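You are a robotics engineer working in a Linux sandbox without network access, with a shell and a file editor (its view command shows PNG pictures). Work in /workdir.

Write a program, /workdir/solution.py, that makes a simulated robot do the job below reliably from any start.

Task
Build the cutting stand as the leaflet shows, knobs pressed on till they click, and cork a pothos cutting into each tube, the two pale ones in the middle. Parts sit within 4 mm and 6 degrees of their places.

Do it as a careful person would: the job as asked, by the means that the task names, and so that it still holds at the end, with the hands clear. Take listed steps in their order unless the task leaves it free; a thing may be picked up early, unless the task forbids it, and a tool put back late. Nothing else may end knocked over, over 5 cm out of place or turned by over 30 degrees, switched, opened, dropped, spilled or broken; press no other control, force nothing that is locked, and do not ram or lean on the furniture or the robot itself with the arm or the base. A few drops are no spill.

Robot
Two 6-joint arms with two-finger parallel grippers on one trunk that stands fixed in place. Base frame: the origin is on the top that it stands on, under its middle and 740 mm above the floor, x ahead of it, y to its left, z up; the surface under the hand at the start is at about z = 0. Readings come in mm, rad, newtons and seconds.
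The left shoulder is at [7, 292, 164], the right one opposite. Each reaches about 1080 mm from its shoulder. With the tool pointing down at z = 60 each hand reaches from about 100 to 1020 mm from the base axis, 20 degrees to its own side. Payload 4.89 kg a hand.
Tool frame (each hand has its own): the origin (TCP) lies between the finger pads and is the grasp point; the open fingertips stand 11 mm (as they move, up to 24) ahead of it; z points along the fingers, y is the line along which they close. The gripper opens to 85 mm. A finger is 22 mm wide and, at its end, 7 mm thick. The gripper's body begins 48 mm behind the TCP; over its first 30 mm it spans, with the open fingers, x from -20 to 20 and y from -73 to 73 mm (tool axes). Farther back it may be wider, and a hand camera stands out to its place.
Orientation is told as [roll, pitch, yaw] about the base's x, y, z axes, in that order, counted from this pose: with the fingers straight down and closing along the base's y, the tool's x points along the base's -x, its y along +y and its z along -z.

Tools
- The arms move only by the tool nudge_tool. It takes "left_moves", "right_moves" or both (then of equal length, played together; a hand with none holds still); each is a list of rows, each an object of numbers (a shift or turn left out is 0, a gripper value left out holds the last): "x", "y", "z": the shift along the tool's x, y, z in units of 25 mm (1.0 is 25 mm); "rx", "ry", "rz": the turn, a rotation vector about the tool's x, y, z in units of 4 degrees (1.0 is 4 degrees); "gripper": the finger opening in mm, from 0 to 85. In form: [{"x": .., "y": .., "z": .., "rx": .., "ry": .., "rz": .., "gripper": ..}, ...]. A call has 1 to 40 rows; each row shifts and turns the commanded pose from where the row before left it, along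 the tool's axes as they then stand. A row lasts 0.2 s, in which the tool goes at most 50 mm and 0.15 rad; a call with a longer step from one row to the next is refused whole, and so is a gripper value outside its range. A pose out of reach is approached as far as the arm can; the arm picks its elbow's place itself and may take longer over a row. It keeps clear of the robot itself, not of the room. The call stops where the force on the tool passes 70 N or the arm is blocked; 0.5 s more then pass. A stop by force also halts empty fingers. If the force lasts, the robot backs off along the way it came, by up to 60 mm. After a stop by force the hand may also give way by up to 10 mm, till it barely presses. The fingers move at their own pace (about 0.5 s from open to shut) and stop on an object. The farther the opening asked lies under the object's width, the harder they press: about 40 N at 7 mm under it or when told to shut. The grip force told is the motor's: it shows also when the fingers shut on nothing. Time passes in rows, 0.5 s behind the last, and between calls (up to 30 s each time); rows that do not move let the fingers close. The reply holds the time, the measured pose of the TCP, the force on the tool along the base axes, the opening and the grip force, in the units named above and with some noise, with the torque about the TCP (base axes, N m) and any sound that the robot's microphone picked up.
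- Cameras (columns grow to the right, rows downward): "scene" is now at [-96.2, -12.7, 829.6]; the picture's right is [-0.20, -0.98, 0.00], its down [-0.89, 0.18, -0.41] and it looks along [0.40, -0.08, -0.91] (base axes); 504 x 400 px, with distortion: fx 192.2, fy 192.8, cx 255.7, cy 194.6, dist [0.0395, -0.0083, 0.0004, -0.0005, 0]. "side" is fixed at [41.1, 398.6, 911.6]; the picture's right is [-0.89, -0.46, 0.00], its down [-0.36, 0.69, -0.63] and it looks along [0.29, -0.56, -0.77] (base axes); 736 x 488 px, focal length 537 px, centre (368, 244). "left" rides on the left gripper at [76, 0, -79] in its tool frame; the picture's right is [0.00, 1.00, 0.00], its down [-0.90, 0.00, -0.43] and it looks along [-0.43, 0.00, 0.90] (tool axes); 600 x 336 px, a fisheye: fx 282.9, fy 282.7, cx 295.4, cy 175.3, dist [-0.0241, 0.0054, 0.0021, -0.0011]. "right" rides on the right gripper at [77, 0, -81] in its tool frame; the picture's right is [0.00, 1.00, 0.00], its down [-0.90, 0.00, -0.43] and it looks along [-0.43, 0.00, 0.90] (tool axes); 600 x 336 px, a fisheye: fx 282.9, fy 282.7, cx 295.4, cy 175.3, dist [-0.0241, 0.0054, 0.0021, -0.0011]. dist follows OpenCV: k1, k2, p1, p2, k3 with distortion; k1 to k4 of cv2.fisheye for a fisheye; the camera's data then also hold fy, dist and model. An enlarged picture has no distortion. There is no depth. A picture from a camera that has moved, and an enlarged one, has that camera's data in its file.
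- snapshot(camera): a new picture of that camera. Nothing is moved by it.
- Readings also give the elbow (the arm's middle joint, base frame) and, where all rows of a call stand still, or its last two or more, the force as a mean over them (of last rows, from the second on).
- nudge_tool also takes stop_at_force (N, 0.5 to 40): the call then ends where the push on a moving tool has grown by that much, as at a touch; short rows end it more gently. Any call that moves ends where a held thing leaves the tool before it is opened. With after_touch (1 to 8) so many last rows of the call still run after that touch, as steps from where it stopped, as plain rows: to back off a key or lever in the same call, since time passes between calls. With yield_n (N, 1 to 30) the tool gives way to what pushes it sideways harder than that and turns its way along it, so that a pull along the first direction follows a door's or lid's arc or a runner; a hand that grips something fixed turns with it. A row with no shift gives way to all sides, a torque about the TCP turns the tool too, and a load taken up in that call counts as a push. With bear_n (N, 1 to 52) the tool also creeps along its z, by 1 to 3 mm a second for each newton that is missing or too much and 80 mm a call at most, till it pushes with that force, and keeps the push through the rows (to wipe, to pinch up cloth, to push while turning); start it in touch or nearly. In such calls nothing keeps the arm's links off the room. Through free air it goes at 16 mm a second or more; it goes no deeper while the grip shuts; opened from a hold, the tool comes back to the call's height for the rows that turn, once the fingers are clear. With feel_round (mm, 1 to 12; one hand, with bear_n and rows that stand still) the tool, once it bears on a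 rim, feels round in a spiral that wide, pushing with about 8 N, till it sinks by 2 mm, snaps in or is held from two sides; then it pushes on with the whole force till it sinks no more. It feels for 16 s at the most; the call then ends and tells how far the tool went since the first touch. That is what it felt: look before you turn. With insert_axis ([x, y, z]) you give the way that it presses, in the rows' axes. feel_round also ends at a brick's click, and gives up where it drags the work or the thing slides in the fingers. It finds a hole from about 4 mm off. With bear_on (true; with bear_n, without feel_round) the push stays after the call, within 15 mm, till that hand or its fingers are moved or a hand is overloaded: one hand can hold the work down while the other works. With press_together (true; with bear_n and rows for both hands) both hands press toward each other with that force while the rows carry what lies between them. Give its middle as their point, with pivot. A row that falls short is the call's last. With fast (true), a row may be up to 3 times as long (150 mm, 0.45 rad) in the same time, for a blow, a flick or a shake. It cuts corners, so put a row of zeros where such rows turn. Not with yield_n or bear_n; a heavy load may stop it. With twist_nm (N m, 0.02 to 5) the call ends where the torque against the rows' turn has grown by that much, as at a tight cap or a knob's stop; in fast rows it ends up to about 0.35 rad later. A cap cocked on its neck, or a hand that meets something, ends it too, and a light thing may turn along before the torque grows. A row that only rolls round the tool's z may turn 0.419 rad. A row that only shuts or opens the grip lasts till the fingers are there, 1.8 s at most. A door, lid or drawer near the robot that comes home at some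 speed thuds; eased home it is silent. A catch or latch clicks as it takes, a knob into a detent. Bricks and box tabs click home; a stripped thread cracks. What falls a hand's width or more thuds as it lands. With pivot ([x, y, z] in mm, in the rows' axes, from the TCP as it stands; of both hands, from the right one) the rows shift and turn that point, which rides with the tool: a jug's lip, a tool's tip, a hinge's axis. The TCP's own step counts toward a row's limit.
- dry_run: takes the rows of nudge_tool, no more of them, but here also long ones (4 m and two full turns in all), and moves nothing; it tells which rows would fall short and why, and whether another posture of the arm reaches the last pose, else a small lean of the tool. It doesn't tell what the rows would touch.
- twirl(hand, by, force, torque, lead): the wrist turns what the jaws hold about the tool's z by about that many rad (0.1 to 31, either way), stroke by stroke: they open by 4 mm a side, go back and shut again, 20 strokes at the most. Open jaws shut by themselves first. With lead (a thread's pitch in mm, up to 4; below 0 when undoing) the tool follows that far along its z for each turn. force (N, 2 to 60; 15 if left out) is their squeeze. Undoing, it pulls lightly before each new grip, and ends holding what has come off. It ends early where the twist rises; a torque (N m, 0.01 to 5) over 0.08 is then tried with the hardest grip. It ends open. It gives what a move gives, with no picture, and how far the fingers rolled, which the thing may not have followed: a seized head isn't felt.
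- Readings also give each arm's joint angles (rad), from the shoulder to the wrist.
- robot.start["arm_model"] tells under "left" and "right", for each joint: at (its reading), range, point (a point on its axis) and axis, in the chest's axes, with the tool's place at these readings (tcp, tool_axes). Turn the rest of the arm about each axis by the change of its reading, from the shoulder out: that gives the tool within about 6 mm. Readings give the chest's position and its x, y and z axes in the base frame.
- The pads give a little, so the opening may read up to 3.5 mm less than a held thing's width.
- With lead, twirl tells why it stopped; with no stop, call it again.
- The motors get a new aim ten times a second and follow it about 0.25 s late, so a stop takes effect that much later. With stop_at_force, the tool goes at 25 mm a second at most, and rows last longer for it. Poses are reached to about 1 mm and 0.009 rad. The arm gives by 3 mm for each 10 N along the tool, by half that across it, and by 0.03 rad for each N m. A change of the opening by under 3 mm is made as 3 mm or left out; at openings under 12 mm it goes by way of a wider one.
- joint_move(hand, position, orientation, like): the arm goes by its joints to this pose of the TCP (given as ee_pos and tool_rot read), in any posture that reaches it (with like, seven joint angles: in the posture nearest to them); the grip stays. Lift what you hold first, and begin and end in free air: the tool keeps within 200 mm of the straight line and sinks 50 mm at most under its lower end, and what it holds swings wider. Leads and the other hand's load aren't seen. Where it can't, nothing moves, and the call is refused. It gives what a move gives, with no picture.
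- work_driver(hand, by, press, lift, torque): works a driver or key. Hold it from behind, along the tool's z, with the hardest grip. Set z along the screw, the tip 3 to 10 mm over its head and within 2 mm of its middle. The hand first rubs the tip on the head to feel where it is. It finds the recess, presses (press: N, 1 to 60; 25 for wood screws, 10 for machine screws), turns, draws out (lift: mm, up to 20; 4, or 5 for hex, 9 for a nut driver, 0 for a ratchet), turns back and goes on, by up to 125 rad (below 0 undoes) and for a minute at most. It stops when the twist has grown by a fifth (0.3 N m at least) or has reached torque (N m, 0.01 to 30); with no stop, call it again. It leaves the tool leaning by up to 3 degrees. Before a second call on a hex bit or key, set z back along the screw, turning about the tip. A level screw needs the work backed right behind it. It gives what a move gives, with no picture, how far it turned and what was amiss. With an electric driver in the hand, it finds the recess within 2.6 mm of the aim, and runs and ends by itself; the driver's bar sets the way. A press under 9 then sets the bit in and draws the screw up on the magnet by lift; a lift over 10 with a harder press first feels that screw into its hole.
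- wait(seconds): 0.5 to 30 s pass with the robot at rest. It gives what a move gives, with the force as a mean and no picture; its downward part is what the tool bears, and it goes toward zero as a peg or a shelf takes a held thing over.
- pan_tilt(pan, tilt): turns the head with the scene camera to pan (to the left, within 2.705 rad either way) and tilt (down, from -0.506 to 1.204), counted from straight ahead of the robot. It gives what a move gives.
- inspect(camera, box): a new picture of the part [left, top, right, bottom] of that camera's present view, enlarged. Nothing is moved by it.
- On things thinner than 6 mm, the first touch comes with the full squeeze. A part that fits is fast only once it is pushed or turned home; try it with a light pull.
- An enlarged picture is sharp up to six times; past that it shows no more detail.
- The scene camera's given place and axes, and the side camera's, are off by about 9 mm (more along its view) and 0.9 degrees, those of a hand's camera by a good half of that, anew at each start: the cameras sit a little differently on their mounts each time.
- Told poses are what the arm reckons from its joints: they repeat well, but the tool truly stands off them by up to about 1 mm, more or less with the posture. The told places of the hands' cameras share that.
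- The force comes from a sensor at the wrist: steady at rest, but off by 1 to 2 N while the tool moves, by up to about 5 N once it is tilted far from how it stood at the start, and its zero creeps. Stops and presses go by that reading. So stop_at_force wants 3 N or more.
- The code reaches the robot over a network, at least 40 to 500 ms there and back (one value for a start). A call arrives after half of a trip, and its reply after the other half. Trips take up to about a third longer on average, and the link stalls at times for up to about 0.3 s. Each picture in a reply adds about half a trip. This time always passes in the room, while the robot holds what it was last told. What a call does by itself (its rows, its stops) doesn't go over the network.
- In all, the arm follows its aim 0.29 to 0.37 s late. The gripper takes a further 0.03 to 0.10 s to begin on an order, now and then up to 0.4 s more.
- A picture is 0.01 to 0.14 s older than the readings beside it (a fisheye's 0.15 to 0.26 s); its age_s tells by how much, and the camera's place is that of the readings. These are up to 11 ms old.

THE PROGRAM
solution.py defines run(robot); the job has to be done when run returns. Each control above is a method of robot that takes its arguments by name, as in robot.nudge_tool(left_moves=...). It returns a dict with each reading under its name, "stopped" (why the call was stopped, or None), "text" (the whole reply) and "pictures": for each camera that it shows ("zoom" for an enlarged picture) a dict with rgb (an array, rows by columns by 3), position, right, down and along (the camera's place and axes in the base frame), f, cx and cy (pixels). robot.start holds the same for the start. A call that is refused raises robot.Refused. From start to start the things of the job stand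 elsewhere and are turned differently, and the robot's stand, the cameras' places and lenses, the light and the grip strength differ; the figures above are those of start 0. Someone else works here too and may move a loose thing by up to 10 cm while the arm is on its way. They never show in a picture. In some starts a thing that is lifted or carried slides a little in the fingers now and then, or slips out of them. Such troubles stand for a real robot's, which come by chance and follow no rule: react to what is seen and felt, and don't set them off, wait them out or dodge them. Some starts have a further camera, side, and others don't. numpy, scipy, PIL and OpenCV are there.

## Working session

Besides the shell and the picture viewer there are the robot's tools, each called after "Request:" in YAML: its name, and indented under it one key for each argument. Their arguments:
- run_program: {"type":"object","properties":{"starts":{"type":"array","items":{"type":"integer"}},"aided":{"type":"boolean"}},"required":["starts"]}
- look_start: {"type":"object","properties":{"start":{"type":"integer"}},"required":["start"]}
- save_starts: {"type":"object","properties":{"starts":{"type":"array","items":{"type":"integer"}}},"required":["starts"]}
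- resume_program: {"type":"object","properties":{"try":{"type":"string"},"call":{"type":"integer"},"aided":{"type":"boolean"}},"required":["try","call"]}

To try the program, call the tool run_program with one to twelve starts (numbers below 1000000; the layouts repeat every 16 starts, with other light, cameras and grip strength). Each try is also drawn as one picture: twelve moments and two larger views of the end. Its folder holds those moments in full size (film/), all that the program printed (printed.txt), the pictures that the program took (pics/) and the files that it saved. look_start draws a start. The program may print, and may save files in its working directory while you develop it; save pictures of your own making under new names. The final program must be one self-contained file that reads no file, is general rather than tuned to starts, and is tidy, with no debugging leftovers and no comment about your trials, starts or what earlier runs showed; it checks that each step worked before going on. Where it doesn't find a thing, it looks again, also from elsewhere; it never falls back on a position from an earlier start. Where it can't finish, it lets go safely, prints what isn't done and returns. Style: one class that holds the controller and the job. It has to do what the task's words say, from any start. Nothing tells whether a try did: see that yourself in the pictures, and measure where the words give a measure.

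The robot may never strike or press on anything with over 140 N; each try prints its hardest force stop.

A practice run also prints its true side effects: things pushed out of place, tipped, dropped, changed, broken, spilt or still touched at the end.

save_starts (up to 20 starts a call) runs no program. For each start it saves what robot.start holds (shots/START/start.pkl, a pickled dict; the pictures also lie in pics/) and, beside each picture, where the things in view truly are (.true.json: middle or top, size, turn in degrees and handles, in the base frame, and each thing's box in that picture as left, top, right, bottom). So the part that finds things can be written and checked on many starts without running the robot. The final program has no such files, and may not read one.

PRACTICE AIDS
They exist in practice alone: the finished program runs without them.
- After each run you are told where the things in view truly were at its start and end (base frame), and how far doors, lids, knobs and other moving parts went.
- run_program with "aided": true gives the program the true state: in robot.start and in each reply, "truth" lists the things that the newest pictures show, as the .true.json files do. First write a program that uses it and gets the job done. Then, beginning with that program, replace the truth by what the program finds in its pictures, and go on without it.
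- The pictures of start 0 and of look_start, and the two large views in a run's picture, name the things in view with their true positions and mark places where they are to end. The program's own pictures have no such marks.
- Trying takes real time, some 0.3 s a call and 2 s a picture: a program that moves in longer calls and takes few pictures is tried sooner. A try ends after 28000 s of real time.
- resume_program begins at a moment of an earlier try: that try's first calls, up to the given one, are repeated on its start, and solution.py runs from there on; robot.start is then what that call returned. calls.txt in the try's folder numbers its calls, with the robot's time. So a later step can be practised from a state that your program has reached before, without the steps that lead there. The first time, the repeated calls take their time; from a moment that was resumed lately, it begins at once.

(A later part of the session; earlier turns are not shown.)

```bash
cd /workdir/dev; cat p1_geom.py p2_vision.py
```

```text
"""Builds the cutting stand of the leaflet and corks a pothos cutting into each tube.

Lengths are in mm, angles in rad unless a name says degrees. A pose is a 4 x 4 matrix in the base frame.
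"""
import itertools
from types import SimpleNamespace

import cv2
import numpy as np
from scipy import ndimage
from scipy.spatial.transform import Rotation

X, Y, Z = np.eye(3)
HANDS = ("left", "right")
FINGERS_DOWN = np.diag([-1.0, 1.0, -1.0])


# ---------------------------------------------------------------- poses

def unit(v):
    return v / (np.linalg.norm(v, axis=-1, keepdims=True) + 1e-12)


def turn(axis, degrees):
    return Rotation.from_rotvec(unit(np.asarray(axis, float)) * np.radians(degrees)).as_matrix()


def pose(place=(0, 0, 0), axes=None):
    T = np.eye(4)
    T[:3, 3] = place
    if axes is not None:
        T[:3, :3] = axes
    return T


def flat_pose(x, y, z, degrees):
    return pose((x, y, z), turn(Z, degrees))


def yaw_of(T):
    return np.degrees(np.arctan2(T[1, 0], T[0, 0]))


def carry(T, points):
    """Points given in the frame T, told in T's parent frame."""
    return np.asarray(points, float) @ T[:3, :3].T + T[:3, 3]


def shifted(T, by):
    T = T.copy()
    T[..., :3, 3] += by
    return T


def axes_along(z, x_hint=X):
    """Right-handed axes with the given z, and x as near the hint as can be."""
    z = unit(np.asarray(z, float))
    y = np.cross(z, x_hint)
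    y = unit(y if np.linalg.norm(y) > 1e-3 else np.cross(z, np.roll(x_hint, 1) + 0.1))
    return np.column_stack([np.cross(y, z), y, z])


def level_ways(T, step):
    """Level directions, this many degrees apart, from the one that T's z leans to."""
    return [turn(Z, degrees) @ unit(T[:3, 2] * (1, 1, 0) + 1e-3 * X) for degrees in range(0, 360, step)]


def angle_between(a, b):
    return np.degrees(np.arccos(np.clip(np.sum(unit(a) * unit(b), axis=-1), -1, 1)))


def apart(A, B):
    """Distance (mm) and turn (degrees) between two poses."""
    return (np.linalg.norm(A[:3, 3] - B[:3, 3]),
            np.degrees(Rotation.from_matrix(A[:3, :3].T @ B[:3, :3]).magnitude()))


def between(A, B, shares):
    """Poses at these shares of the straight way from A to B."""
    shares = np.asarray(shares, float)[:, None]
    spin = Rotation.from_matrix(A[:3, :3].T @ B[:3, :3]).as_rotvec()
    T = np.tile(np.eye(4), (len(shares), 1, 1))
    T[:, :3, :3] = A[:3, :3] @ Rotation.from_rotvec(shares * spin).as_matrix()
    T[:, :3, 3] = A[:3, 3] + shares * (B[:3, 3] - A[:3, 3])
    return T


def in_rows(poses):
    """The poses after the first, with more put in where a step is too long for one row."""
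    counts = [int(np.max(np.divide(apart(A, B), (49, 8.4)))) + 1 for A, B in zip(poses, poses[1:])]
    return np.concatenate([between(A, B, np.arange(1, n + 1) / n) for A, B, n in zip(poses, poses[1:], counts)])


def row_between(A, B):
    """The row of nudge_tool that takes the tool from pose A to pose B."""
    shift = A[:3, :3].T @ (B[:3, 3] - A[:3, 3]) / 25
    spin = np.degrees(Rotation.from_matrix(A[:3, :3].T @ B[:3, :3]).as_rotvec()) / 4
    return dict(zip(("x", "y", "z", "rx", "ry", "rz"), map(float, (*shift, *spin))))


# ---------------------------------------------------------------- the arm and what it may hit

def other(hand):
    return HANDS[hand == "left"]


def nearer_hand(place):
    return "left" if place[1] > 0 else "right"


def make_arm(hand, start):
    model = start["arm_model"][hand]
    point, axis = np.array(model["point"]), np.array(model["axis"])
    across = axis[1]
    upper = point[3] - point[0] - across * ((point[3] - point[0]) @ across)
    wrist = abs((point[6] - point[5]) @ axis[5])
    return SimpleNamespace(
        sign=1 if hand == "right" else -1, base=point[0] + start["chest position"],
        limits=np.array(model["range"])[[0, 1, 3, 4, 5, 6]], upper=np.linalg.norm(upper),
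        fore=np.linalg.norm(point[4] - point[3]), side=abs((point[5] - point[0]) @ across), wrist=wrist,
        tool=abs((model["tcp"] - point[5]) @ axis[6]))


def joints_for(arm, T):
    """Joint angles for tool poses (n, 4, 4), elbow up, and which of them are well within the arm's range."""
    x, z = T[:, :3, 0], T[:, :3, 2]
    wrist = T[:, :3, 3] - arm.tool * z - arm.base
    out2 = wrist[:, 0] ** 2 + wrist[:, 1] ** 2 - arm.side ** 2
    out = np.sqrt(np.maximum(out2, 1))
    swing = np.arctan2(wrist[:, 1], wrist[:, 0]) - np.arctan2(arm.sign * arm.side, out)
    swing = (swing + np.pi) % (2 * np.pi) - np.pi
    ahead = np.column_stack([np.cos(swing), np.sin(swing), 0 * swing])
    across = np.cross(Z, ahead)
    bend = np.arccos(np.clip(arm.sign * np.sum(across * z, 1), -1, 1))
    pitch = np.arctan2(-np.sum(z * ahead, 1), -z[:, 2])
    link = ahead * np.cos(pitch)[:, None] - Z * np.sin(pitch)[:, None]
    r, h = out - arm.wrist * np.cos(pitch), wrist[:, 2] + arm.wrist * np.sin(pitch)
    cosine = (r * r + h * h - arm.upper ** 2 - arm.fore ** 2) / (2 * arm.upper * arm.fore)
    elbow = np.arccos(np.clip(cosine, -1, 1))
    lift = np.arctan2(r, h) - np.arctan2(arm.fore * np.sin(elbow), arm.upper + arm.fore * np.cos(elbow))
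    low = arm.limits[3, 0] - 0.15
    nod = (lift + elbow - pitch - low) % (2 * np.pi) + low
    roll = arm.sign * np.arctan2(-np.sum(x * np.cross(z, link), 1), -np.sum(x * link, 1))
    Q = np.column_stack([arm.sign * swing, lift, elbow, nod, bend, roll])
    inside = np.all((Q > arm.limits[:, 0] + 0.08) & (Q < arm.limits[:, 1] - 0.08), axis=1)
    return Q, inside & (out2 > 70 ** 2) & (elbow > 0.3) & (np.sin(bend) > 0.35)


def arm_at(arm, Q):
    """Tool poses and the places of the arm's joints for joint angles (n, 6)."""
    swing, lift, elbow, nod, bend, roll = (Q[:, [k]] for k in range(6))
    ahead = np.hstack([np.cos(swing), arm.sign * np.sin(swing), 0 * swing])
    side = arm.sign * np.cross(Z, ahead)
    knee = arm.base + arm.upper * (ahead * np.sin(lift) + Z * np.cos(lift))
    fore = knee + arm.fore * (ahead * np.sin(lift + elbow) + Z * np.cos(lift + elbow))
    pitch = lift + elbow - nod
    link = ahead * np.cos(pitch) - Z * np.sin(pitch)
    z = side * np.cos(bend) - (ahead * np.sin(pitch) + Z * np.cos(pitch)) * np.sin(bend)
    x = -link * np.cos(roll) - arm.sign * np.cross(z, link) * np.sin(roll)
    wrist = fore + arm.side * side + arm.wrist * link
    T = np.tile(np.eye(4), (len(Q), 1, 1))
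    T[:, :3] = np.stack([x, np.cross(z, x), z, wrist + arm.tool * z], axis=2)
    return T, SimpleNamespace(side=side, knee=knee, fore=fore, link=link, wrist=wrist, z=z)


def arm_rods(arm, joints):
    """The arm up to the gripper as (from, to, radius, number of balls)."""
    j, base = joints, arm.base + 0 * joints.side
    return [(base + 70 * j.side, base + 150 * j.side, 62, 3),
            (base + 138 * j.side, j.knee + 138 * j.side, 50, 9),
            (j.knee + 150 * j.side, j.knee + 10 * j.side, 62, 4),
            (j.knee + 7 * j.side, j.fore + 7 * j.side, 43, 10),
            (j.fore - 15 * j.side, j.fore + arm.side * j.side, 44, 5),
            (j.wrist - (arm.wrist + 18) * j.link, j.wrist, 43, 4),
            (j.wrist - 18 * j.z, j.wrist + 75 * j.z, 42, 4)]


def arm_balls(rods):
    """The rods of arm_rods as the centres (n, m, 3) and radii of balls."""
    balls = [(a + k * (b - a), radius) for a, b, radius, count in rods for k in np.linspace(0, 1, count)]
    return np.stack([centre for centre, _ in balls], 1), np.array([radius for _, radius in balls], float)


def fingertip(opening):
    """How far the fingertips stand ahead of the TCP at this opening."""
    return 24.3 - 57.15 + np.sqrt(57.15 ** 2 - (opening / 2 - 6.2) ** 2)


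def pad_balls(opening):
    """The finger ends as balls (x, y, z, radius) in the tool frame."""
    tip, half, balls = fingertip(opening), opening / 2, []
    for s in (-1, 1):
        balls += [(x, s * (half + y), tip - 1.2, 1.2) for x in (-9.8, 9.8) for y in (1.2, 5.8)]
        balls += [(x, s * (half + 3.5), tip - 3.5, 3.5) for x in (-7.5, -2.5, 2.5, 7.5)]
        balls += [(x, s * (half + 7), tip - z, 7) for x in (-4.5, 4.5) for z in (12, 21, 30)]
    return np.array(balls)


def hand_balls(opening):
    """The gripper behind the finger ends, with its camera, as balls in the tool frame."""
    tip, half = fingertip(opening), opening / 2
    balls = [(0, 0, -118, 40), (0, 0, -145, 40), (-44, 0, -94, 20), (-44, 0, -114, 20), (80, 0, -100, 23),
             (52, 0, -117, 13), (0, 0, -67, 22)]
    for s in (-1, 1):
        knuckle = np.array([0, s * (half + 24), tip - 49])
        outer = np.array([0, s * (59 + 0.11 * opening), -72 - 0.18 * opening])
        balls += [(*(knuckle + k * (outer - knuckle)), 9) for k in (0, 0.33, 0.67, 1)]
        balls += [(x, s * (half + 8), tip - 42, 9) for x in (-7, 7)]
        balls += [(x, s * (half / 2 + 11), tip / 2 - 55, 9) for x in (-11, 11)]
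        balls += [(0, s * 20, -70, 23), (0, s * 26, -90, 23)]
    return np.array(balls, float) + (0, 0, 0, 1.5)


def placed_balls(T, balls):
    return balls[:, :3] @ T[:, :3, :3].transpose(0, 2, 1) + T[:, None, :3, 3]


def lowest(T, balls):
    return (placed_balls(T, balls)[..., 2] - balls[:, 3]).min(1)


def block(T, half, rounding=0.0):
    """An obstacle: a box about the pose T, grown by a radius."""
    return T, np.asarray(half, float), rounding


def rod(a, b, radius):
    a, b = np.asarray(a, float), np.asarray(b, float)
    return block(pose((a + b) / 2, axes_along(b - a + 1e-6)), (0, 0, np.linalg.norm(b - a) / 2), radius)


def ball_blocks(T, balls, spare):
    return [block(T @ pose(ball[:3]), 0 * X, ball[3] + spare) for ball in balls]


def gap(centres, radii, blocks):
    """The least distance between each set of balls (n, m, 3) and the blocks."""
    least = np.full(len(centres), 1e3)
    if not centres.size:
        return least
    middle = centres.mean(1)
    spread = (np.linalg.norm(centres - middle[:, None], axis=2) + radii).max(1)
    for T, half, rounding in blocks:
        rough = np.linalg.norm(np.maximum(np.abs((middle - T[:3, 3]) @ T[:3, :3]) - half, 0), axis=1)
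        near = np.flatnonzero(rough - spread - rounding < 60)
        if len(near):
            q = np.abs((centres[near] - T[:3, 3]) @ T[:3, :3]) - half
            d = np.linalg.norm(np.maximum(q, 0), axis=2) + np.minimum(q.max(2), 0) - rounding - radii
            least[near] = np.minimum(least[near], d.min(1))
    return least


def hits(origin, rays, blocks):
    """How many ray lengths from the origin each ray first meets a block."""
    nearest = np.full(rays.shape[:-1], 5000, np.float32)
    for T, half, rounding in blocks:
        start, way = (origin - T[:3, 3]) @ T[:3, :3], rays @ T[:3, :3] + 1e-9
        a, b = (-half - 0.85 * rounding - start) / way, (half + 0.85 * rounding - start) / way
        enter, leave = np.minimum(a, b).max(-1), np.maximum(a, b).min(-1)
        np.minimum(nearest, np.where((enter < leave) & (enter > 0), enter, 5000), out=nearest, casting="unsafe")
    return nearest


def rod_gap(centres, radii, a, b, radius):
    """The least distance between each set of balls and its own rod from a to b."""
    along = (b - a)[:, None]
    share = np.clip(np.sum((centres - a[:, None]) * along, 2) / np.sum(along * along, 2), 0, 1)
    return (np.linalg.norm(centres - a[:, None] - share[..., None] * along, axis=2) - radii - radius).min(1)


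def trunk_blocks(arms):
    """The head's mast and the feet of the arms."""
    blocks = [rod((0, 0, 0), (0, 0, 30), 50), block(pose((-18, 0, 78)), (92, 28, 22), 4),
              rod((0, 0, 90), (-155, 0, 760), 26), rod((-130, 0, 830), (-130, 0, 880), 80)]
    for arm in arms:
        blocks += [rod(arm.base * (1, 1, 0), arm.base + 10 * Z, 62), rod(arm.base * (1, 1, 0) - 30 * Z, arm.base * (1, 1, 0), 78)]
    return blocks


def wall_blocks(back, right):
    return [block(pose((back + 497, 0, 0)), (500, 3000, 3000)), block(pose((0, right - 497, 0)), (3000, 500, 3000))]


def joint_span(a, b):
    """How far sets of joint angles are apart, in steps that move the hand by some 15 mm."""
    return np.linalg.norm((np.asarray(b) - a) * (55, 55, 40, 25, 22, 14), axis=-1)


def connect(first, last, free_part, waypoint, tries):
    """A way between two sets of joint angles: a tree of corners grows from each, till the two meet; else None.

    free_part(a, b) gives the straight way from a to b as far as it is free; waypoint tells where to grow to.
    """
    def open_between(a, b):
        way = free_part(a, b)
        return len(way) > 0 and np.allclose(way[-1], b)

    def nearest(tree, target):
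        return [tree[k] for k in np.argsort(joint_span([branch[-1] for branch in tree], target))]

    def shortened(corners):
        corners = [q for a, b in zip(corners, corners[1:]) for q in np.linspace(a, b, 3)[:-1]] + corners[-1:]
        kept = corners[:1]
        while len(corners) > 1:
            corners = corners[next((k for k in range(len(corners) - 1, 1, -1) if open_between(corners[0], corners[k])), 1):]
            kept.append(corners[0])
        return kept

    trees, corners = ([[first]], [[last]]), [first, last] if open_between(first, last) else None
    for turns, side in itertools.product(range(tries), (0, 1)):
        if corners:
            break
        target = waypoint(turns, trees[side][(turns > 2) * turns * 7919 % len(trees[side])][-1])
        branch = nearest(trees[side], target)[0]
        way = free_part(branch[-1], target)
        if len(way) > 3:
            branch = [*branch, way[-1 if np.allclose(way[-1], target) else -3]]
            trees[side].append(branch)
            met = next((b for b in nearest(trees[1 - side], branch[-1])[:2] if open_between(branch[-1], b[-1])), None)
            corners = met and shortened(shortened(branch + met[::-1])[::-1])[::2 * side - 1]
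    return corners and np.vstack([np.linspace(a, b, int(joint_span(a, b)) + 2) for a, b in zip(corners, corners[1:])])


# ---------------------------------------------------------------- pictures

ZOOM = [130, 0, 460, 330]

# Colours after white balance: the range of the hue in degrees, and that of the saturation.
TINTS = {"walnut": (52, 115, 0.11, 0.8), "beech": (41, 57, 0.33, 0.78), "pine": (31, 52, 0.2, 0.66),
         "cork": (33, 56, 0.25, 0.75), "brass": (8, 31, 0.45, 2), "green": (-50, 3, 0.2, 3),
         "skirting": (30, 62, 0.76, 3)}


def told_camera(picture):
    axes = np.column_stack([picture["right"], picture["down"], picture["along"]])
    return pose(picture["position"], Rotation.from_matrix(axes).as_matrix())


def colour_cast(rgb):
    """The colour of the grey top, which fills most of a picture from above."""
    logs = np.log(cv2.blur(rgb.astype(np.float32), (5, 5))[::4, ::4].reshape(-1, 3) + 1)
    logs = logs[logs[:, 1] > np.median(logs[:, 1]) - 0.5]
    logs -= logs[:, [1]]
    middle = np.median(logs, 0)
    for width in (0.1, 0.05, 0.04):
        off = np.linalg.norm(logs - middle, axis=1)
        middle = logs[off <= max(width, off.min())].mean(0)
    return np.exp(middle)


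def make_view(picture, eye, hidden=()):
    """A picture with its camera; hidden lists sets of balls (x, y, z, radius) whose outlines are masked out."""
< truncated lines 353-407 >
...hat steps up at its edges."""
    r, g, b = np.moveaxis(cv2.GaussianBlur(view.rgb, (0, 0), 1.2), 2, 0)
    green, yellow = (g - r) / (g + 10), (g - b) / (g + 10)
    green -= np.median(np.append(green[(np.hypot(green, yellow) < 0.04) & (view.seen > 0)], 0))
    on_grey = ramp(green, 0.015, 0.035) * ramp(-green, -0.14, -0.1) * ramp(-np.abs(yellow - 0.02), -0.1, -0.06)
    on_wood = ramp(-green, 0.04, 0.06) * ramp(green, -0.17, -0.12)
    return {"glass": np.float32(on_grey + 0.4 * on_wood), "glaze": np.float32(0.6 * np.arcsinh(np.minimum(green, 0.07) / 0.04))}


def tint(view, name):
    """How well each pixel has this colour, from 0 to 1."""
    if "hue" not in view.maps:
        r, g, b = np.moveaxis(cv2.GaussianBlur(view.rgb, (0, 0), 0.6), 2, 0)
        light = (r + g + b) / 3
        view.maps["hue"] = np.degrees(np.arctan2(r - g, g - b))
        view.maps["saturation"] = np.hypot(r - g, g - b) / (light + 3)
        grey = np.median(light[(view.maps["saturation"] < 0.08) & (view.seen > 0)].tolist() + [100])
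        view.maps["paper"] = (ramp(light / grey, 0.95, 1.5) * ramp(-view.maps["saturation"], -0.2, -0.1)).astype(np.float32)
    if name == "stem" and name not in view.maps:
        view.maps[name] = cv2.dilate(tint(view, "green"), np.ones((3, 3), np.uint8))
    if name in ("glass", "glaze") and name not in view.maps:
        view.maps.update(glass_maps(view))
    if name not in view.maps:
        low, high, least, most = TINTS[name]
        hue, saturation = view.maps["hue"], view.maps["saturation"]
        view.maps[name] = (ramp(hue, low - 3, low + 3) * ramp(-hue, -high - 3, -high + 3)
                           * ramp(saturation / least, 0.7, 1.3) * ramp(-saturation / most, -1.1, -0.9)).astype(np.float32)
        if name == "brass":
            view.maps[name] = np.maximum(view.maps[name], ramp(view.rgb[..., :2].min(2), 215, 240))
    return view.maps[name]


def tint_at(views, name, points):
    """The mean of a colour's map at these points over the views that see them, and the number of those views."""
    total = count = 0
    for view in views:
        uv, seen = sighted(view, points, name)
        total, count = total + seen * sample(tint(view, name), uv), count + seen.astype(np.float32)
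    return total / np.maximum(count, 1), count


# ---------------------------------------------------------------- shapes and their edges

def brick(x, y, z):
    """The corners of a box, from its ranges along the three axes."""
    return np.array(list(itertools.product(x, y, z)), float)


def lathe(*profile, sides=32):
    """The corners of a convex turned body about z, from (z, radius) pairs."""
    a = np.arange(sides) * 2 * np.pi / sides
    return np.vstack([np.column_stack([r * np.cos(a), r * np.sin(a), z + 0 * a]) for z, r in profile])


def oblong(x, y, length, width, z, hole=False):
    """Points round a level rectangle, each with the direction that leads off the material."""
    marks = []
    for s in (-1, 1):
        marks += [(x + k, y + s * width / 2, z, 0, s, 0) for k in np.linspace(2 - length / 2, length / 2 - 2, int(length / 4) + 4)]
        marks += [(x + s * length / 2, y + k, z, s, 0, 0) for k in np.linspace(2 - width / 2, width / 2 - 2, int(width / 4) + 4)]
    return np.array(marks, float) * (1, 1, 1, *[-1 if hole else 1] * 3)


def bore(x, y, diameter, z):
    """Points round a level round hole, each with the direction that leads off the material."""
    a = np.arange(24) * np.pi / 12
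    out = np.column_stack([np.cos(a), np.sin(a), 0 * a])
    return np.hstack([(x, y, z) + out * diameter / 2, -out])


def outline(shape, T, view, spacing=4.0):
    """Points of the shape's outline as this view sees it, and the picture's direction out of the shape at each."""
    hulls, found = [], []
    for solid in shape.solids:
        corners = carry(T, solid)
        uv, depth = project(view, corners)
        if depth.min() < 20:
            return np.zeros((0, 3)), np.zeros((0, 2))
        order = cv2.convexHull(uv.astype(np.float32), returnPoints=False)[:, 0]
        sides = np.roll(uv[order], -1, 0) - uv[order]
        hulls.append((corners[order], uv[order], np.linalg.norm(sides, axis=1), unit(sides[:, ::-1] * (1, -1))))
    for k, (corners, uv, lengths, normals) in enumerate(hulls):
        ends = np.r_[0, np.cumsum(lengths)]
        marks = np.arange(spacing / 2, ends[-1], spacing)
        side = np.searchsorted(ends, marks) - 1
        share = ((marks - ends[side]) / lengths[side])[:, None]
        points = corners[side] + share * (np.roll(corners, -1, 0) - corners)[side]
        at, keep = project(view, points)[0] + 2 * normals[side], np.ones(len(marks), bool)
        for _, uv2, _, normals2 in hulls[:k] + hulls[k + 1:]:
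            keep &= np.einsum("ijk,jk->ij", at[:, None] - uv2, normals2).max(1) > 0.5
        found.append((points[keep], normals[side][keep]))
    return np.vstack([p for p, _ in found]), np.vstack([n for _, n in found])


def face_edges(shape, T, view):
    """Points of the edges of the shape's top face, and the picture's direction off the face at each."""
    points = carry(T, shape.edges[:, :3])
    along = np.cross(shape.edges[:, 3:], Z) @ T[:3, :3].T
    uv = project(view, points)[0]
    normals = unit(project(view, points + along)[0] - uv)[:, ::-1] * (1, -1)
    out = project(view, points + shape.edges[:, 3:] @ T[:3, :3].T)[0] - uv
    return points, normals * np.sign(np.sum(normals * out, 1))[:, None]


def edge_marks(shape, T, view, reach):
    """Searches the picture across each of the shape's edges, this many mm either way.

    Gives the points, their directions in the picture, where the edge was found and how distinct it is.
    """
    points, normals = face_edges(shape, T, view) if hasattr(shape, "edges") else outline(shape, T, view)
    uv, depth = project(view, points)
    span = int(np.clip(reach * view.f / max(np.median(depth), 20), 2, 40)) if len(points) else 2
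    steps = np.arange(-span - 4, span + 5)
    lines = uv[:, None] + steps[:, None] * normals[:, None]
    keep = sample(view.seen, lines[:, ::2]).all(1) & sighted(view, points, shape.tint)[1]
    points, normals, uv, lines = points[keep], normals[keep], uv[keep], lines[keep]
    colours, own = sample(view.rgb, lines), sample(tint(view, shape.tint), lines)
    if hasattr(shape, "edges"):
        change = colours[:, 5:-3] - colours[:, 3:-5]
        grey = change.mean(2, keepdims=True)
        slope = np.sqrt(grey[..., 0] ** 2 + 6 * np.sum((change - grey) ** 2, 2))
        light = colours.mean(2) + 12
        inner = ramp(light[:, :-8] / np.median(light[:, :3], axis=1, keepdims=True), 0.55, 0.85)
        merit = ramp(slope / light[:, :-8], 0.03, 0.3) * inner * (own[:, :-8] + own[:, 1:-7]) / 2
    else:
        chroma = colours - colours.mean(2, keepdims=True)
        chroma /= colours.mean(2, keepdims=True) + 12
        slope = np.linalg.norm(chroma[:, 5:-3] - chroma[:, 3:-5], axis=2)
        step = (own[:, :-8] + own[:, 1:-7] + own[:, 2:-6] - own[:, 6:-2] - own[:, 7:-1] - own[:, 8:]) / 3
        merit = np.clip(step, 0, 1)
    merit = merit * (0.75 + 0.25 * slope / (slope.max(1, keepdims=True, initial=0) + 1e-6))
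    best = np.argmax(merit * np.exp(-0.3 * (steps[4:-4] / span) ** 2), axis=1)
    rows = np.arange(len(best))
    near = np.clip(best[:, None] + np.arange(-2, 3), 0, 2 * span)
    weights = slope[rows[:, None], near] ** 3 + 1e-12
    offset = np.sum(weights * near, 1) / weights.sum(1) - span
    return SimpleNamespace(view=view, local=carry(np.linalg.inv(T), points), normals=normals,
                           found=uv + offset[:, None] * normals, weight=ramp(merit[rows, best], 0.15, 0.6))


def stem_marks(T, view, reach):
    """Searches the picture across a cutting's stem for its green middle line; gives what edge_marks gives."""
    local = np.outer(np.linspace(-19, -82, 22), Z)
    (uv, seen), depth = sighted(view, carry(T, local)), project(view, carry(T, local[10]))[1]
    normal, scale = unit(uv[-1] - uv[0])[::-1] * (1, -1), view.f / max(depth, 20)
    span, side = int(np.clip((reach + 2) * scale, 3, 60)), int(np.clip(5 * scale, 4, 30))
    steps = np.arange(-span - side, span + side + 1)
    lines = uv[:, None] + steps[:, None] * normal
    keep = seen & sample(view.seen, lines[:, side:-side:2]).all(1) & (np.linalg.norm(uv[-1] - uv[0]) > 15 * scale)
    green = ndimage.gaussian_filter1d(sample(tint(view, "green"), lines[keep]), max(scale, 0.7), axis=1)
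    ridge = green[:, side:-side] - np.maximum(green[:, :-2 * side], green[:, 2 * side:])
    best = np.argmax(ridge * np.exp(-0.3 * (steps[side:-side] / span) ** 2), axis=1)
    rows, near = np.arange(len(best))[:, None], best[:, None] + np.arange(2 * side + 1)
    weights = green[rows, near] ** 2 + 1e-9
    offset = np.sum(weights * steps[near], 1) / weights.sum(1)
    return SimpleNamespace(view=view, local=local[keep], normals=np.tile(normal, (len(best), 1)),
                           found=uv[keep] + offset[:, None] * normal, weight=ramp(ridge[rows[:, 0], best], 0.1, 0.4))


def glass_ridge(T, view, heights, reach):
    """How well a band of a tube's width stands out, at these heights along it and at each mm of shift across it.

    Gives that, and for each height the pixel, the picture's way across in pixels a mm, and whether it is in sight.
    """
    points = carry(T, np.outer(heights, Z))
    (uv, seen), depth = sighted(view, points, "glaze"), project(view, points)[1]
    across = np.outer(view.f / np.maximum(depth, 20), unit(uv[-1] - uv[0])[::-1] * (1, -1))
    lines = uv[:, None] + np.arange(-reach - 17, reach + 18)[:, None] * across[:, None]
    glaze = ndimage.uniform_filter1d(sample(tint(view, "glaze"), lines), 5, axis=1)
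    left, inner_left, inner_right, right = (glaze[:, k:k + 2 * reach + 1] for k in (2, 8, 26, 32))
    steps = np.clip([inner_left - left, inner_right - right], -0.7, 0.7)
    seen &= sample(view.seen, lines[:, reach:-reach or None:3]).all(1)
    return steps.min(0) * 0.7 + steps.max(0) * 0.3, uv, across, seen & (abs(T[:3, 2] @ unit(points.mean(0) - view.told[:3, 3])) < 0.93)


def tube_marks(T, view, reach):
    """Searches the picture across a tube for its middle line; gives what edge_marks gives."""
    heights = np.arange(10, 140, 3)
    ridge, uv, across, seen = glass_ridge(T, view, heights, reach)
    ridge = ndimage.uniform_filter1d(ridge * seen[:, None], 3, axis=0)
    weights = np.exp(20 * (ridge - ridge.max(1, keepdims=True)))
    found = uv + across * (weights @ np.arange(-reach, reach + 1) / weights.sum(1))[:, None]
    return SimpleNamespace(view=view, local=np.outer(heights, Z)[seen], normals=unit(across[seen]), found=found[seen],
                           weight=ramp(ridge.max(1), 0.15, 0.45)[seen])


def mark_errors(marks, T):
    """Each mark's error in pixels, and its change with a twist of the shape and with one of the camera."""
    C, points = camera(marks.view), carry(T, marks.local)
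    local = (points - C[:3, 3]) @ C[:3, :3]
    error = np.sum((marks.found - project(marks.view, points)[0]) * marks.normals, 1)
    slant = np.sum(marks.normals * local[:, :2], 1) / local[:, 2]
    change = np.column_stack([marks.normals, -slant]) * (marks.view.f / local[:, [2]])
    world = change @ C[:3, :3].T
    return (error, np.hstack([world, np.cross(points - T[:3, 3], world)]), -np.hstack([change, np.cross(local, change)]))


def twisted(T, twist):
    return pose(T[:3, 3] + twist[:3], Rotation.from_rotvec(twist[3:]).as_matrix() @ T[:3, :3])


def trust(error, weight):
    """Weights that leave out stray edges."""
    width = max(1.0, 1.8 * np.median(np.abs(error[weight > 0.3]))) if np.any(weight > 0.3) else 1.0
    return weight / (1 + (error / width) ** 2) ** 2


ON_TOP = np.eye(6)[:, [0, 1, 5]]
FREE = np.eye(6)
FIXED = FREE[:, :0]


def twist_between(A, B):
    return np.r_[B[:3, 3] - A[:3, 3], Rotation.from_matrix(B[:3, :3] @ A[:3, :3].T).as_rotvec()]


def fit(shape, T, views, freedom, reaches=(8, 4, 2), line=None, firmness=0.0, anchor=None):
    """Moves the pose, along the twists in the columns of freedom, till the shape's edges lie on the pictures'.

    line finds the marks of a middle line. A spring of this firmness draws the pose to the anchor, or to where it began.
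    Gives the pose and the share of the edges in sight that agree with it; -1 if hardly any is in sight.
    """
    anchor = T if anchor is None else anchor
    spring, damping = (freedom.T * np.repeat(weights, 3) for weights in ((firmness, 50 ** 2 * firmness), (0.05, 30)))
    for reach in reaches:
        marks = [edge_marks(shape, T, view, reach) for view in views if shape]
        marks += [line(T, view, reach) for view in views if line]
        weight = np.concatenate([m.weight for m in marks] + [np.zeros(0)])
        if np.sum(weight) < 6:
            return T, 0.0 if len(weight) > 12 else -1.0
        for _ in range(4):
            error, change, _ = map(np.concatenate, zip(*(mark_errors(m, T) for m in marks)))
            change = change @ freedom
            weighted = change.T * trust(error, weight)
            pull = weighted @ error - spring @ twist_between(anchor, T)
            T = twisted(T, freedom @ np.linalg.solve(weighted @ change + (spring + damping) @ freedom, pull))
    pixel = np.concatenate([project(m.view, carry(T, m.local))[1] / m.view.f for m in marks])
    return T, float(np.mean((weight > 0.3) & (np.abs(error) < 1.2 + 0.5 / pixel)))


def calibrate(eye, views, things, reaches=(10, 6, 4, 2.5, 2)):
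    """Finds how the camera truly sits on its mount, from flat (shape, pose) things seen in several of its views.

    Gives the things' poses.
    """
    poses, size = [T for _, T in things], 6 + 3 * len(things)
    belief = np.diag([1 / 4 ** 2] * 2 + [1 / 9 ** 2] + [1 / 0.008 ** 2] * 3 + [1e-3] * (size - 6)) * 10
    for reach in reaches:
        marks = [(k, edge_marks(shape, poses[k], view, reach)) for k, (shape, _) in enumerate(things) for view in views]
        weight = np.concatenate([m.weight for _, m in marks])
        for _ in range(4):
            errors, changes = [], []
            for k, m in marks:
                error, of_thing, of_camera = mark_errors(m, poses[k])
                change = np.zeros((len(error), size))
                change[:, :6], change[:, 6 + 3 * k:9 + 3 * k] = of_camera, of_thing @ ON_TOP
                errors.append(error)
                changes.append(change)
            error, change = np.concatenate(errors), np.vstack(changes)
            weighted = change.T * trust(error, weight)
            now = np.r_[eye.fix[:3, 3], Rotation.from_matrix(eye.fix[:3, :3]).as_rotvec(), np.zeros(size - 6)]
            step = np.linalg.solve(weighted @ change + belief, weighted @ error - belief @ now)
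            eye.fix = eye.fix @ twisted(np.eye(4), step[:6])
            poses = [twisted(T, ON_TOP @ step[6 + 3 * k:9 + 3 * k]) for k, T in enumerate(poses)]
    return poses
```

```bash
cd /workdir/dev; sed -n 28,90p p2_vision.py; cat p3_parts.py
```

```text
def make_view(picture, eye, hidden=()):
    """A picture with its camera; hidden lists sets of balls (x, y, z, radius) whose outlines are masked out."""
    if eye.cast is None:
        eye.cast = colour_cast(picture["rgb"])
    rgb = cv2.GaussianBlur((picture["rgb"] / eye.cast).astype(np.float32), (0, 0), 0.8)
    view = SimpleNamespace(rgb=rgb, told=told_camera(picture), eye=eye, f=picture["f"], maps={},
                           centre=np.array([picture["cx"], picture["cy"]]) - 0.5, seen=np.ones(rgb.shape[:2], np.uint8))
    veil(view, [])
    for balls in hidden:
        uv, depth = project(view, balls[:, :3])
        for middle, z, radius in zip(uv, depth, balls[:, 3]):
            if z > 1.5 * radius and np.abs(middle).max() < 5000:
                cv2.circle(view.seen, tuple(middle.astype(int)), int(radius * view.f / z) + 1, 0, -1)
    return view


def camera(view):
    return view.told @ view.eye.fix


def project(view, points):
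    C = camera(view)
    local = (np.asarray(points, float) - C[:3, 3]) @ C[:3, :3]
    depth = local[..., 2]
    return local[..., :2] * (view.f / np.maximum(depth, 1))[..., None] + view.centre, depth


def sample(image, uv):
    """The image's values at these pixels; zero outside."""
    flat = uv.reshape(-1, 2).astype(np.float32)
    count = len(flat)
    flat = np.pad(np.clip(flat, -9, 9999), ((0, 1024 - count % 1024), (0, 0))).reshape(-1, 1024, 2)
    values = cv2.remap(image, flat, None, cv2.INTER_LINEAR)
    return values.reshape(-1, *image.shape[2:])[:count].reshape(uv.shape[:-1] + image.shape[2:])


def veil(view, blocks):
    """Notes how far the view reaches at each pixel before one of these blocks hides what lies behind."""
    rows, columns = np.mgrid[:view.seen.shape[0]:3, :view.seen.shape[1]:3]
    C = camera(view)
    rays = np.dstack([(np.dstack([columns, rows]) - view.centre) / view.f, 1 + 0 * rows]) @ C[:3, :3].T
    view.depth = cv2.erode(hits(C[:3, 3], rays, blocks), np.ones((2, 2), np.uint8))


def sighted(view, points, colour="green"):
    """The pixels of these points, and which of them the view shows; leaves hide what has another colour."""
    uv, depth = project(view, points)
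    seen = (sample(view.seen, uv) > 0) & (depth > 20) & (depth < sample(view.depth, uv / 3) + 4)
    return uv, seen if colour in ("green", "stem", "cork") else seen & (sample(tint(view, "stem"), uv) < 0.6)


def ramp(value, low, high):
    return np.clip((value - low) / (high - low), 0, 1)


def glass_maps(view):
    """Glass makes what lies behind it a little greener: a map of where that shows, and one that steps up at its edges."""
    r, g, b = np.moveaxis(cv2.GaussianBlur(view.rgb, (0, 0), 1.2), 2, 0)
    green, yellow = (g - r) / (g + 10), (g - b) / (g + 10)
    green -= np.median(np.append(green[(np.hypot(green, yellow) < 0.04) & (view.seen > 0)], 0))
    on_grey = ramp(green, 0.015, 0.035) * ramp(-green, -0.14, -0.1) * ramp(-np.abs(yellow - 0.02), -0.1, -0.06)


# ---------------------------------------------------------------- the parts

def stencil(solids, z, bores=()):
    """Points (x, y, z, weight) that count for the solids' plan, and against a band round it and the bores in it."""
    low = np.vstack(solids).min(0)[:2] - 12
    size = np.ceil(np.vstack(solids).max(0)[:2] + 12 - low).astype(int)
    plan = np.zeros(size[::-1], np.uint8)
    for solid in solids:
        cv2.fillConvexPoly(plan, cv2.convexHull(np.round(solid[:, :2] - low).astype(np.int32)), 1)
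    for x, diameter in bores:
        cv2.circle(plan, tuple(np.round((x, 0) - low).astype(int)), int(diameter / 2), 0, -1)
    inside = np.exp(-ndimage.distance_transform_edt(plan) / 15) * plan
    outside = (ndimage.distance_transform_edt(1 - plan) < 10) * (1 - plan)
    weight = (inside / inside.sum() - outside / outside.sum())
    rows, columns = np.nonzero(weight)
    return np.column_stack([columns + low[0], rows + low[1], z + 0 * rows, weight[rows, columns]])


def board(colour, length, width, heights, bores, slots=()):
    """A level board with holes in a row. Its x runs along it; z = 0 is the top that it stands on."""
    solids, top = [brick((-length / 2, length / 2), (-width / 2, width / 2), heights)], heights[1]
    edges = [oblong(0, 0, length, width, top)] + [bore(x, 0, diameter, top) for x, diameter in bores]
    edges += [oblong(x, 0, 12.4, 26.4, top, hole=True) for x in slots]
    return SimpleNamespace(tint=colour, solids=solids, edges=np.vstack(edges),
                           rests=[SimpleNamespace(pose=np.eye(4), period=180, probe=stencil(solids, top, bores))])


def loose(colour, solids, rests):
    """A small part, with the ways it can lie: (turn, height of its origin, degrees after which it looks the same)."""
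    ways = []
    for axes, height, period in rests:
        T = pose(height * Z, axes)
        lying = [carry(T, solid) for solid in solids]
        ways.append(SimpleNamespace(pose=T, period=period, probe=stencil(lying, 0.7 * np.vstack(lying)[:, 2].max())))
    return SimpleNamespace(tint=colour, solids=solids, rests=ways)


def boxes(shape, T):
    """The shape's solids as obstacles."""
    blocks = []
    for solid in shape.solids:
        half = np.ptp(solid, axis=0) / 2
        rounding = 0.7 * half.min() * (len(solid) > 8)
        blocks.append(block(T @ pose(solid.min(0) + half), half - rounding, rounding))
    return blocks


SOCKETS = (-99.0, -33.0, 33.0, 99.0)
POSTS = (-155.0, 155.0)
RACK_HOLES = (-84.0, -28.0, 28.0, 84.0)
HOLDER_HOLES = (-108.0, -36.0, 36.0, 108.0)

PLINTH = board("walnut", 360, 90, (0, 28), [(x, 26.3) for x in SOCKETS], POSTS)
RAIL = board("walnut", 350, 46, (0, 15), [(x, 26.8) for x in SOCKETS] + [(x, 11.1) for x in POSTS])
RACK = loose("pine", [brick((-115, 115), (-35, 35), (0, 42))], [(np.eye(3), 0, 180)])
HOLDER = loose("pine", [brick((-150, 150), (-25, 25), (92, 102)), brick((-150, 150), (-35, 35), (0, 8)),
                        brick((-150, -138), (-25, 25), (8, 92)), brick((138, 150), (-25, 25), (8, 92))],
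               [(np.eye(3), 0, 180)])

# An upright's origin is the middle of the shoulder round its tenon; z runs to the pin.
UPRIGHT = loose("beech", [brick((-9, 9), (-18, 18), (0, 85)), brick((-5.8, 5.8), (-12.8, 12.8), (-16, 0)),
                          lathe((85, 5), (107, 5), (111, 3.5))],
                [(turn(Y, 90), 9, 360), (turn(X, 90), 18, 360)])
# A knob's origin is the mouth of its bore.
KNOB = loose("brass", [lathe((0, 10), (14, 11.4), (23, 10))], [(np.eye(3), 0, 1)])
TUBE = SimpleNamespace(tint="glaze", solids=[lathe((0, 6.5), (2, 10.5), (7, 12.5), (145, 12.5))])
SQUARE_END = SimpleNamespace(solids=[lathe((0, 12.5), (145, 12.5))])
# A cutting's origin is the underside of its cork's head; z runs to the leaves.
CORK = SimpleNamespace(tint="cork", solids=[lathe((0, 13.5), (15.5, 13.5)), lathe((0, 9.2), (-7.5, 9.2), (-13.5, 7.5))])
HEAD = SimpleNamespace(tint="cork", solids=CORK.solids[:1])

# The leaflet leans back on its stand. Its origin is the middle of the sheet's foot; x runs level to the back.
LEAFLET_SLOPE = np.array([np.sin(np.radians(30)), 0, np.cos(np.radians(30))])
LEAFLET = SimpleNamespace(tint="paper", rests=[SimpleNamespace(pose=np.eye(4), period=360, probe=np.array(
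    [(x, y, 0, np.sign(x) / 280) for x in (-8, -4, 4, 8) for y in range(-207, 210, 6)]
    + [(*(z / LEAFLET_SLOPE[2] * LEAFLET_SLOPE + x * X + s * (210 - y) * Y), np.sign(y) / 60)
       for z in (20, 50, 80) for x in range(-6, 7, 3) for s in (-1, 1) for y in (-8, 5)]))])


def leaflet_blocks(T):
    sheet = pose(153 * LEAFLET_SLOPE - 3 * X, axes_along(LEAFLET_SLOPE))
    return [block(T @ sheet, (1, 210, 153), 4), block(T @ pose((170, 0, 132)), (20, 60, 132)), block(T @ pose(95 * X), (95, 210, 4))]


def other_kit_blocks(T):
    """A second leaflet, and the parts of its kit, which lie before it and to its left."""
    return leaflet_blocks(T) + [block(T @ pose((-175, 150, 0)), (160, 330, 22)), block(T @ pose((-150, 300, 0)), (150, 200, 130))]


def grasp_set(width, rolls, tilt, point, past, cost, far_camera=0.0, spares=(11, 4.5)):
    """Ways to take a part across this width, each from all the rolls about the part's z.

    The tool leans by tilt from the part's -z and its fingertips end so far past the point. Having the camera on
    the part's upper side costs far_camera, and opening the fingers by little costs something too.
    """
    toward, ways = turn(Y, -tilt) @ -Z, []
    for side, spare in itertools.product((1, -1), spares):
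        G = pose(point + (past - fingertip(width)) * toward, np.column_stack([np.cross(side * Y, toward), side * Y, toward]))
        ways.append(SimpleNamespace(poses=np.stack([flat_pose(0, 0, 0, roll) @ G for roll in rolls]), width=width,
                                    opening=width + 2 * spare, cost=cost + far_camera * (side < 0) + 0.3 * (spare < 8)))
    return ways


def round_grasps(width, top):
    """Ways to take the last 18 mm of a round part."""
    options = ((0, 13, 0), (20, 9.5, 0.2), (40, 7.5, 0.5), (60, 7, 0.8), (75, 8, 0.9), (90, 9.5, 1))
    return [way for tilt, past, cost in options for way in grasp_set(width, ALL_ROUND, tilt, (top - 5) * Z, past, cost, 0.2)]


def filling(solids):
    """Balls that fill the solids."""
    balls = []
    for solid in solids:
        low, high = solid.min(0), solid.max(0)
        radius = (high - low).min() / 2
        rows = [np.linspace(a + radius, b - radius, int(np.ceil((b - a) / radius / 2 - 0.01))) for a, b in zip(low, high)]
        balls += [(*centre, radius) for centre in itertools.product(*rows)]
    return np.array(balls)


def cutting_blocks(T):
    """Cork, plug, stem, stalks and leaves; a cutting that lies has its widest leaves spread level."""
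    rods = ((6, 9.5, 13.5), (-6, -4, 9.2), (-86, -13, 2.5), (16, 40, 5), (60, 73, 23 + 9 * ramp(T[2, 2], 0.3, 0.6)))
    return [rod(carry(T, a * Z), carry(T, b * Z), radius) for a, b, radius in rods]


def kind(shape, count=1, grasps=(), rolls=(0, 180), entry=0, closing=(), balls=None, rests=None):
    """A sort of thing: how many there are, how it is taken, and by which turns about its z it looks the same.

    entry is how deep it goes into its seat; the fingers close on it in steps, so far under its width.
    """
    return SimpleNamespace(shape=shape, count=count, grasps=grasps, entry=entry, closing=closing,
                           rolls=np.stack([flat_pose(0, 0, 0, roll) for roll in rolls]),
                           rests=rests or [rest.pose for rest in shape.rests],
                           balls=filling(shape.solids) if balls is None else np.array(balls, float))


ALL_ROUND = range(0, 360, 15)
UPRIGHT_GRASPS = [
    way for tilt, cost in ((50, 0.2), (60, 0), (72, 0), (90, 0.1)) for height, extra in ((52, 0), (66, 0.1))
    for width, rolls, half in ((36, (0, 180), 9), (18, (90, 270), 14))
    for way in grasp_set(width, rolls, tilt, height * Z, half - 2.5 - 11 * np.cos(np.radians(tilt)), cost + extra, 0.6)]
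RAIL_GRASPS = [
    way for tilt in (0, 15, 30) for x in (0, -16, 16, -66, 66)
    for way in grasp_set(46, (0, 180), tilt, (x, 0, 2.5 + 11 * np.sin(np.radians(tilt))), 0, tilt / 60 + abs(x) / 80)]
CUTTING_GRASPS = [
    way for tilt, cost in ((55, 0.5), (62, 0.1), (68, 0), (78, 0), (90, 0.1), (110, 0.6), (135, 0.9))
    for past, shallow in ((10.5, 0), (8, 0.1), (4.5, 0.8))
    for way in grasp_set(27, ALL_ROUND, tilt, 8 * Z, past, cost + shallow, 0.5)]
ASTRIDE_STEM = [way for tilt in (55, 70, 85, 100, 120) for z, cost in ((-28, 0), (-42, 0.3), (-62, 0.8))
                for way in grasp_set(14, ALL_ROUND, tilt, z * Z, 5, cost, spares=[0])]
ON_ITS_BACK = [way for tilt in (0, 20) for way in grasp_set(13, ALL_ROUND, tilt, 0 * Z, -4 - tilt / 5, tilt / 40, spares=[0])]
CUTTING_BALLS = [(0, 0, 7.5, 13.5), (0, 0, -6, 9), (0, 0, 26, 6), (0, 0, 48, 16), (0, 0, 68, 23),
                 *((0, 0, z, 2.5) for z in range(-86, -15, 7))]

KINDS = {
    "plinth": kind(PLINTH), "holder": kind(HOLDER), "rack": kind(RACK),
    "upright": kind(UPRIGHT, 2, UPRIGHT_GRASPS, entry=16, closing=[8]),
    "rail": kind(RAIL, 1, RAIL_GRASPS, entry=26, closing=[8]),
    "knob": kind(KNOB, 2, round_grasps(24, 24) + grasp_set(24, ALL_ROUND, 135, 7 * Z, 5, 1.5), ALL_ROUND,
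                 entry=11, closing=[8], rests=[np.eye(4), pose(12 * Z, turn(Y, 90))]),
    "tube": kind(TUBE, 4, round_grasps(25, 145), ALL_ROUND, entry=118, closing=[5], rests=[pose(12.5 * Z, turn(Y, 90))]),
    # A cork is soft: the fingers stop at the first step at which they feel it.
    "cutting": kind(CORK, 4, CUTTING_GRASPS, ALL_ROUND, entry=88, closing=[-6, -3, 0.2, 3.5], balls=CUTTING_BALLS,
                    rests=[pose(17 * Z, turn(Y, 83))]),
}

# The leaflet's steps: the sort of part, its seat on the plinth and, of a cutting, its shade.
STEPS = ([("upright", pose((x, 0, 28)), None) for x in POSTS] + [("rail", pose(113 * Z), None)]
         + [("knob", pose((x, 0, 128)), None) for x in POSTS] + [("tube", pose((x, 0, 10)), None) for x in SOCKETS]
         + [("cutting", pose((x, 0, 155)), shade) for x, shade in zip(SOCKETS[::-1], ("dark", "pale", "pale", "dark"))])
```

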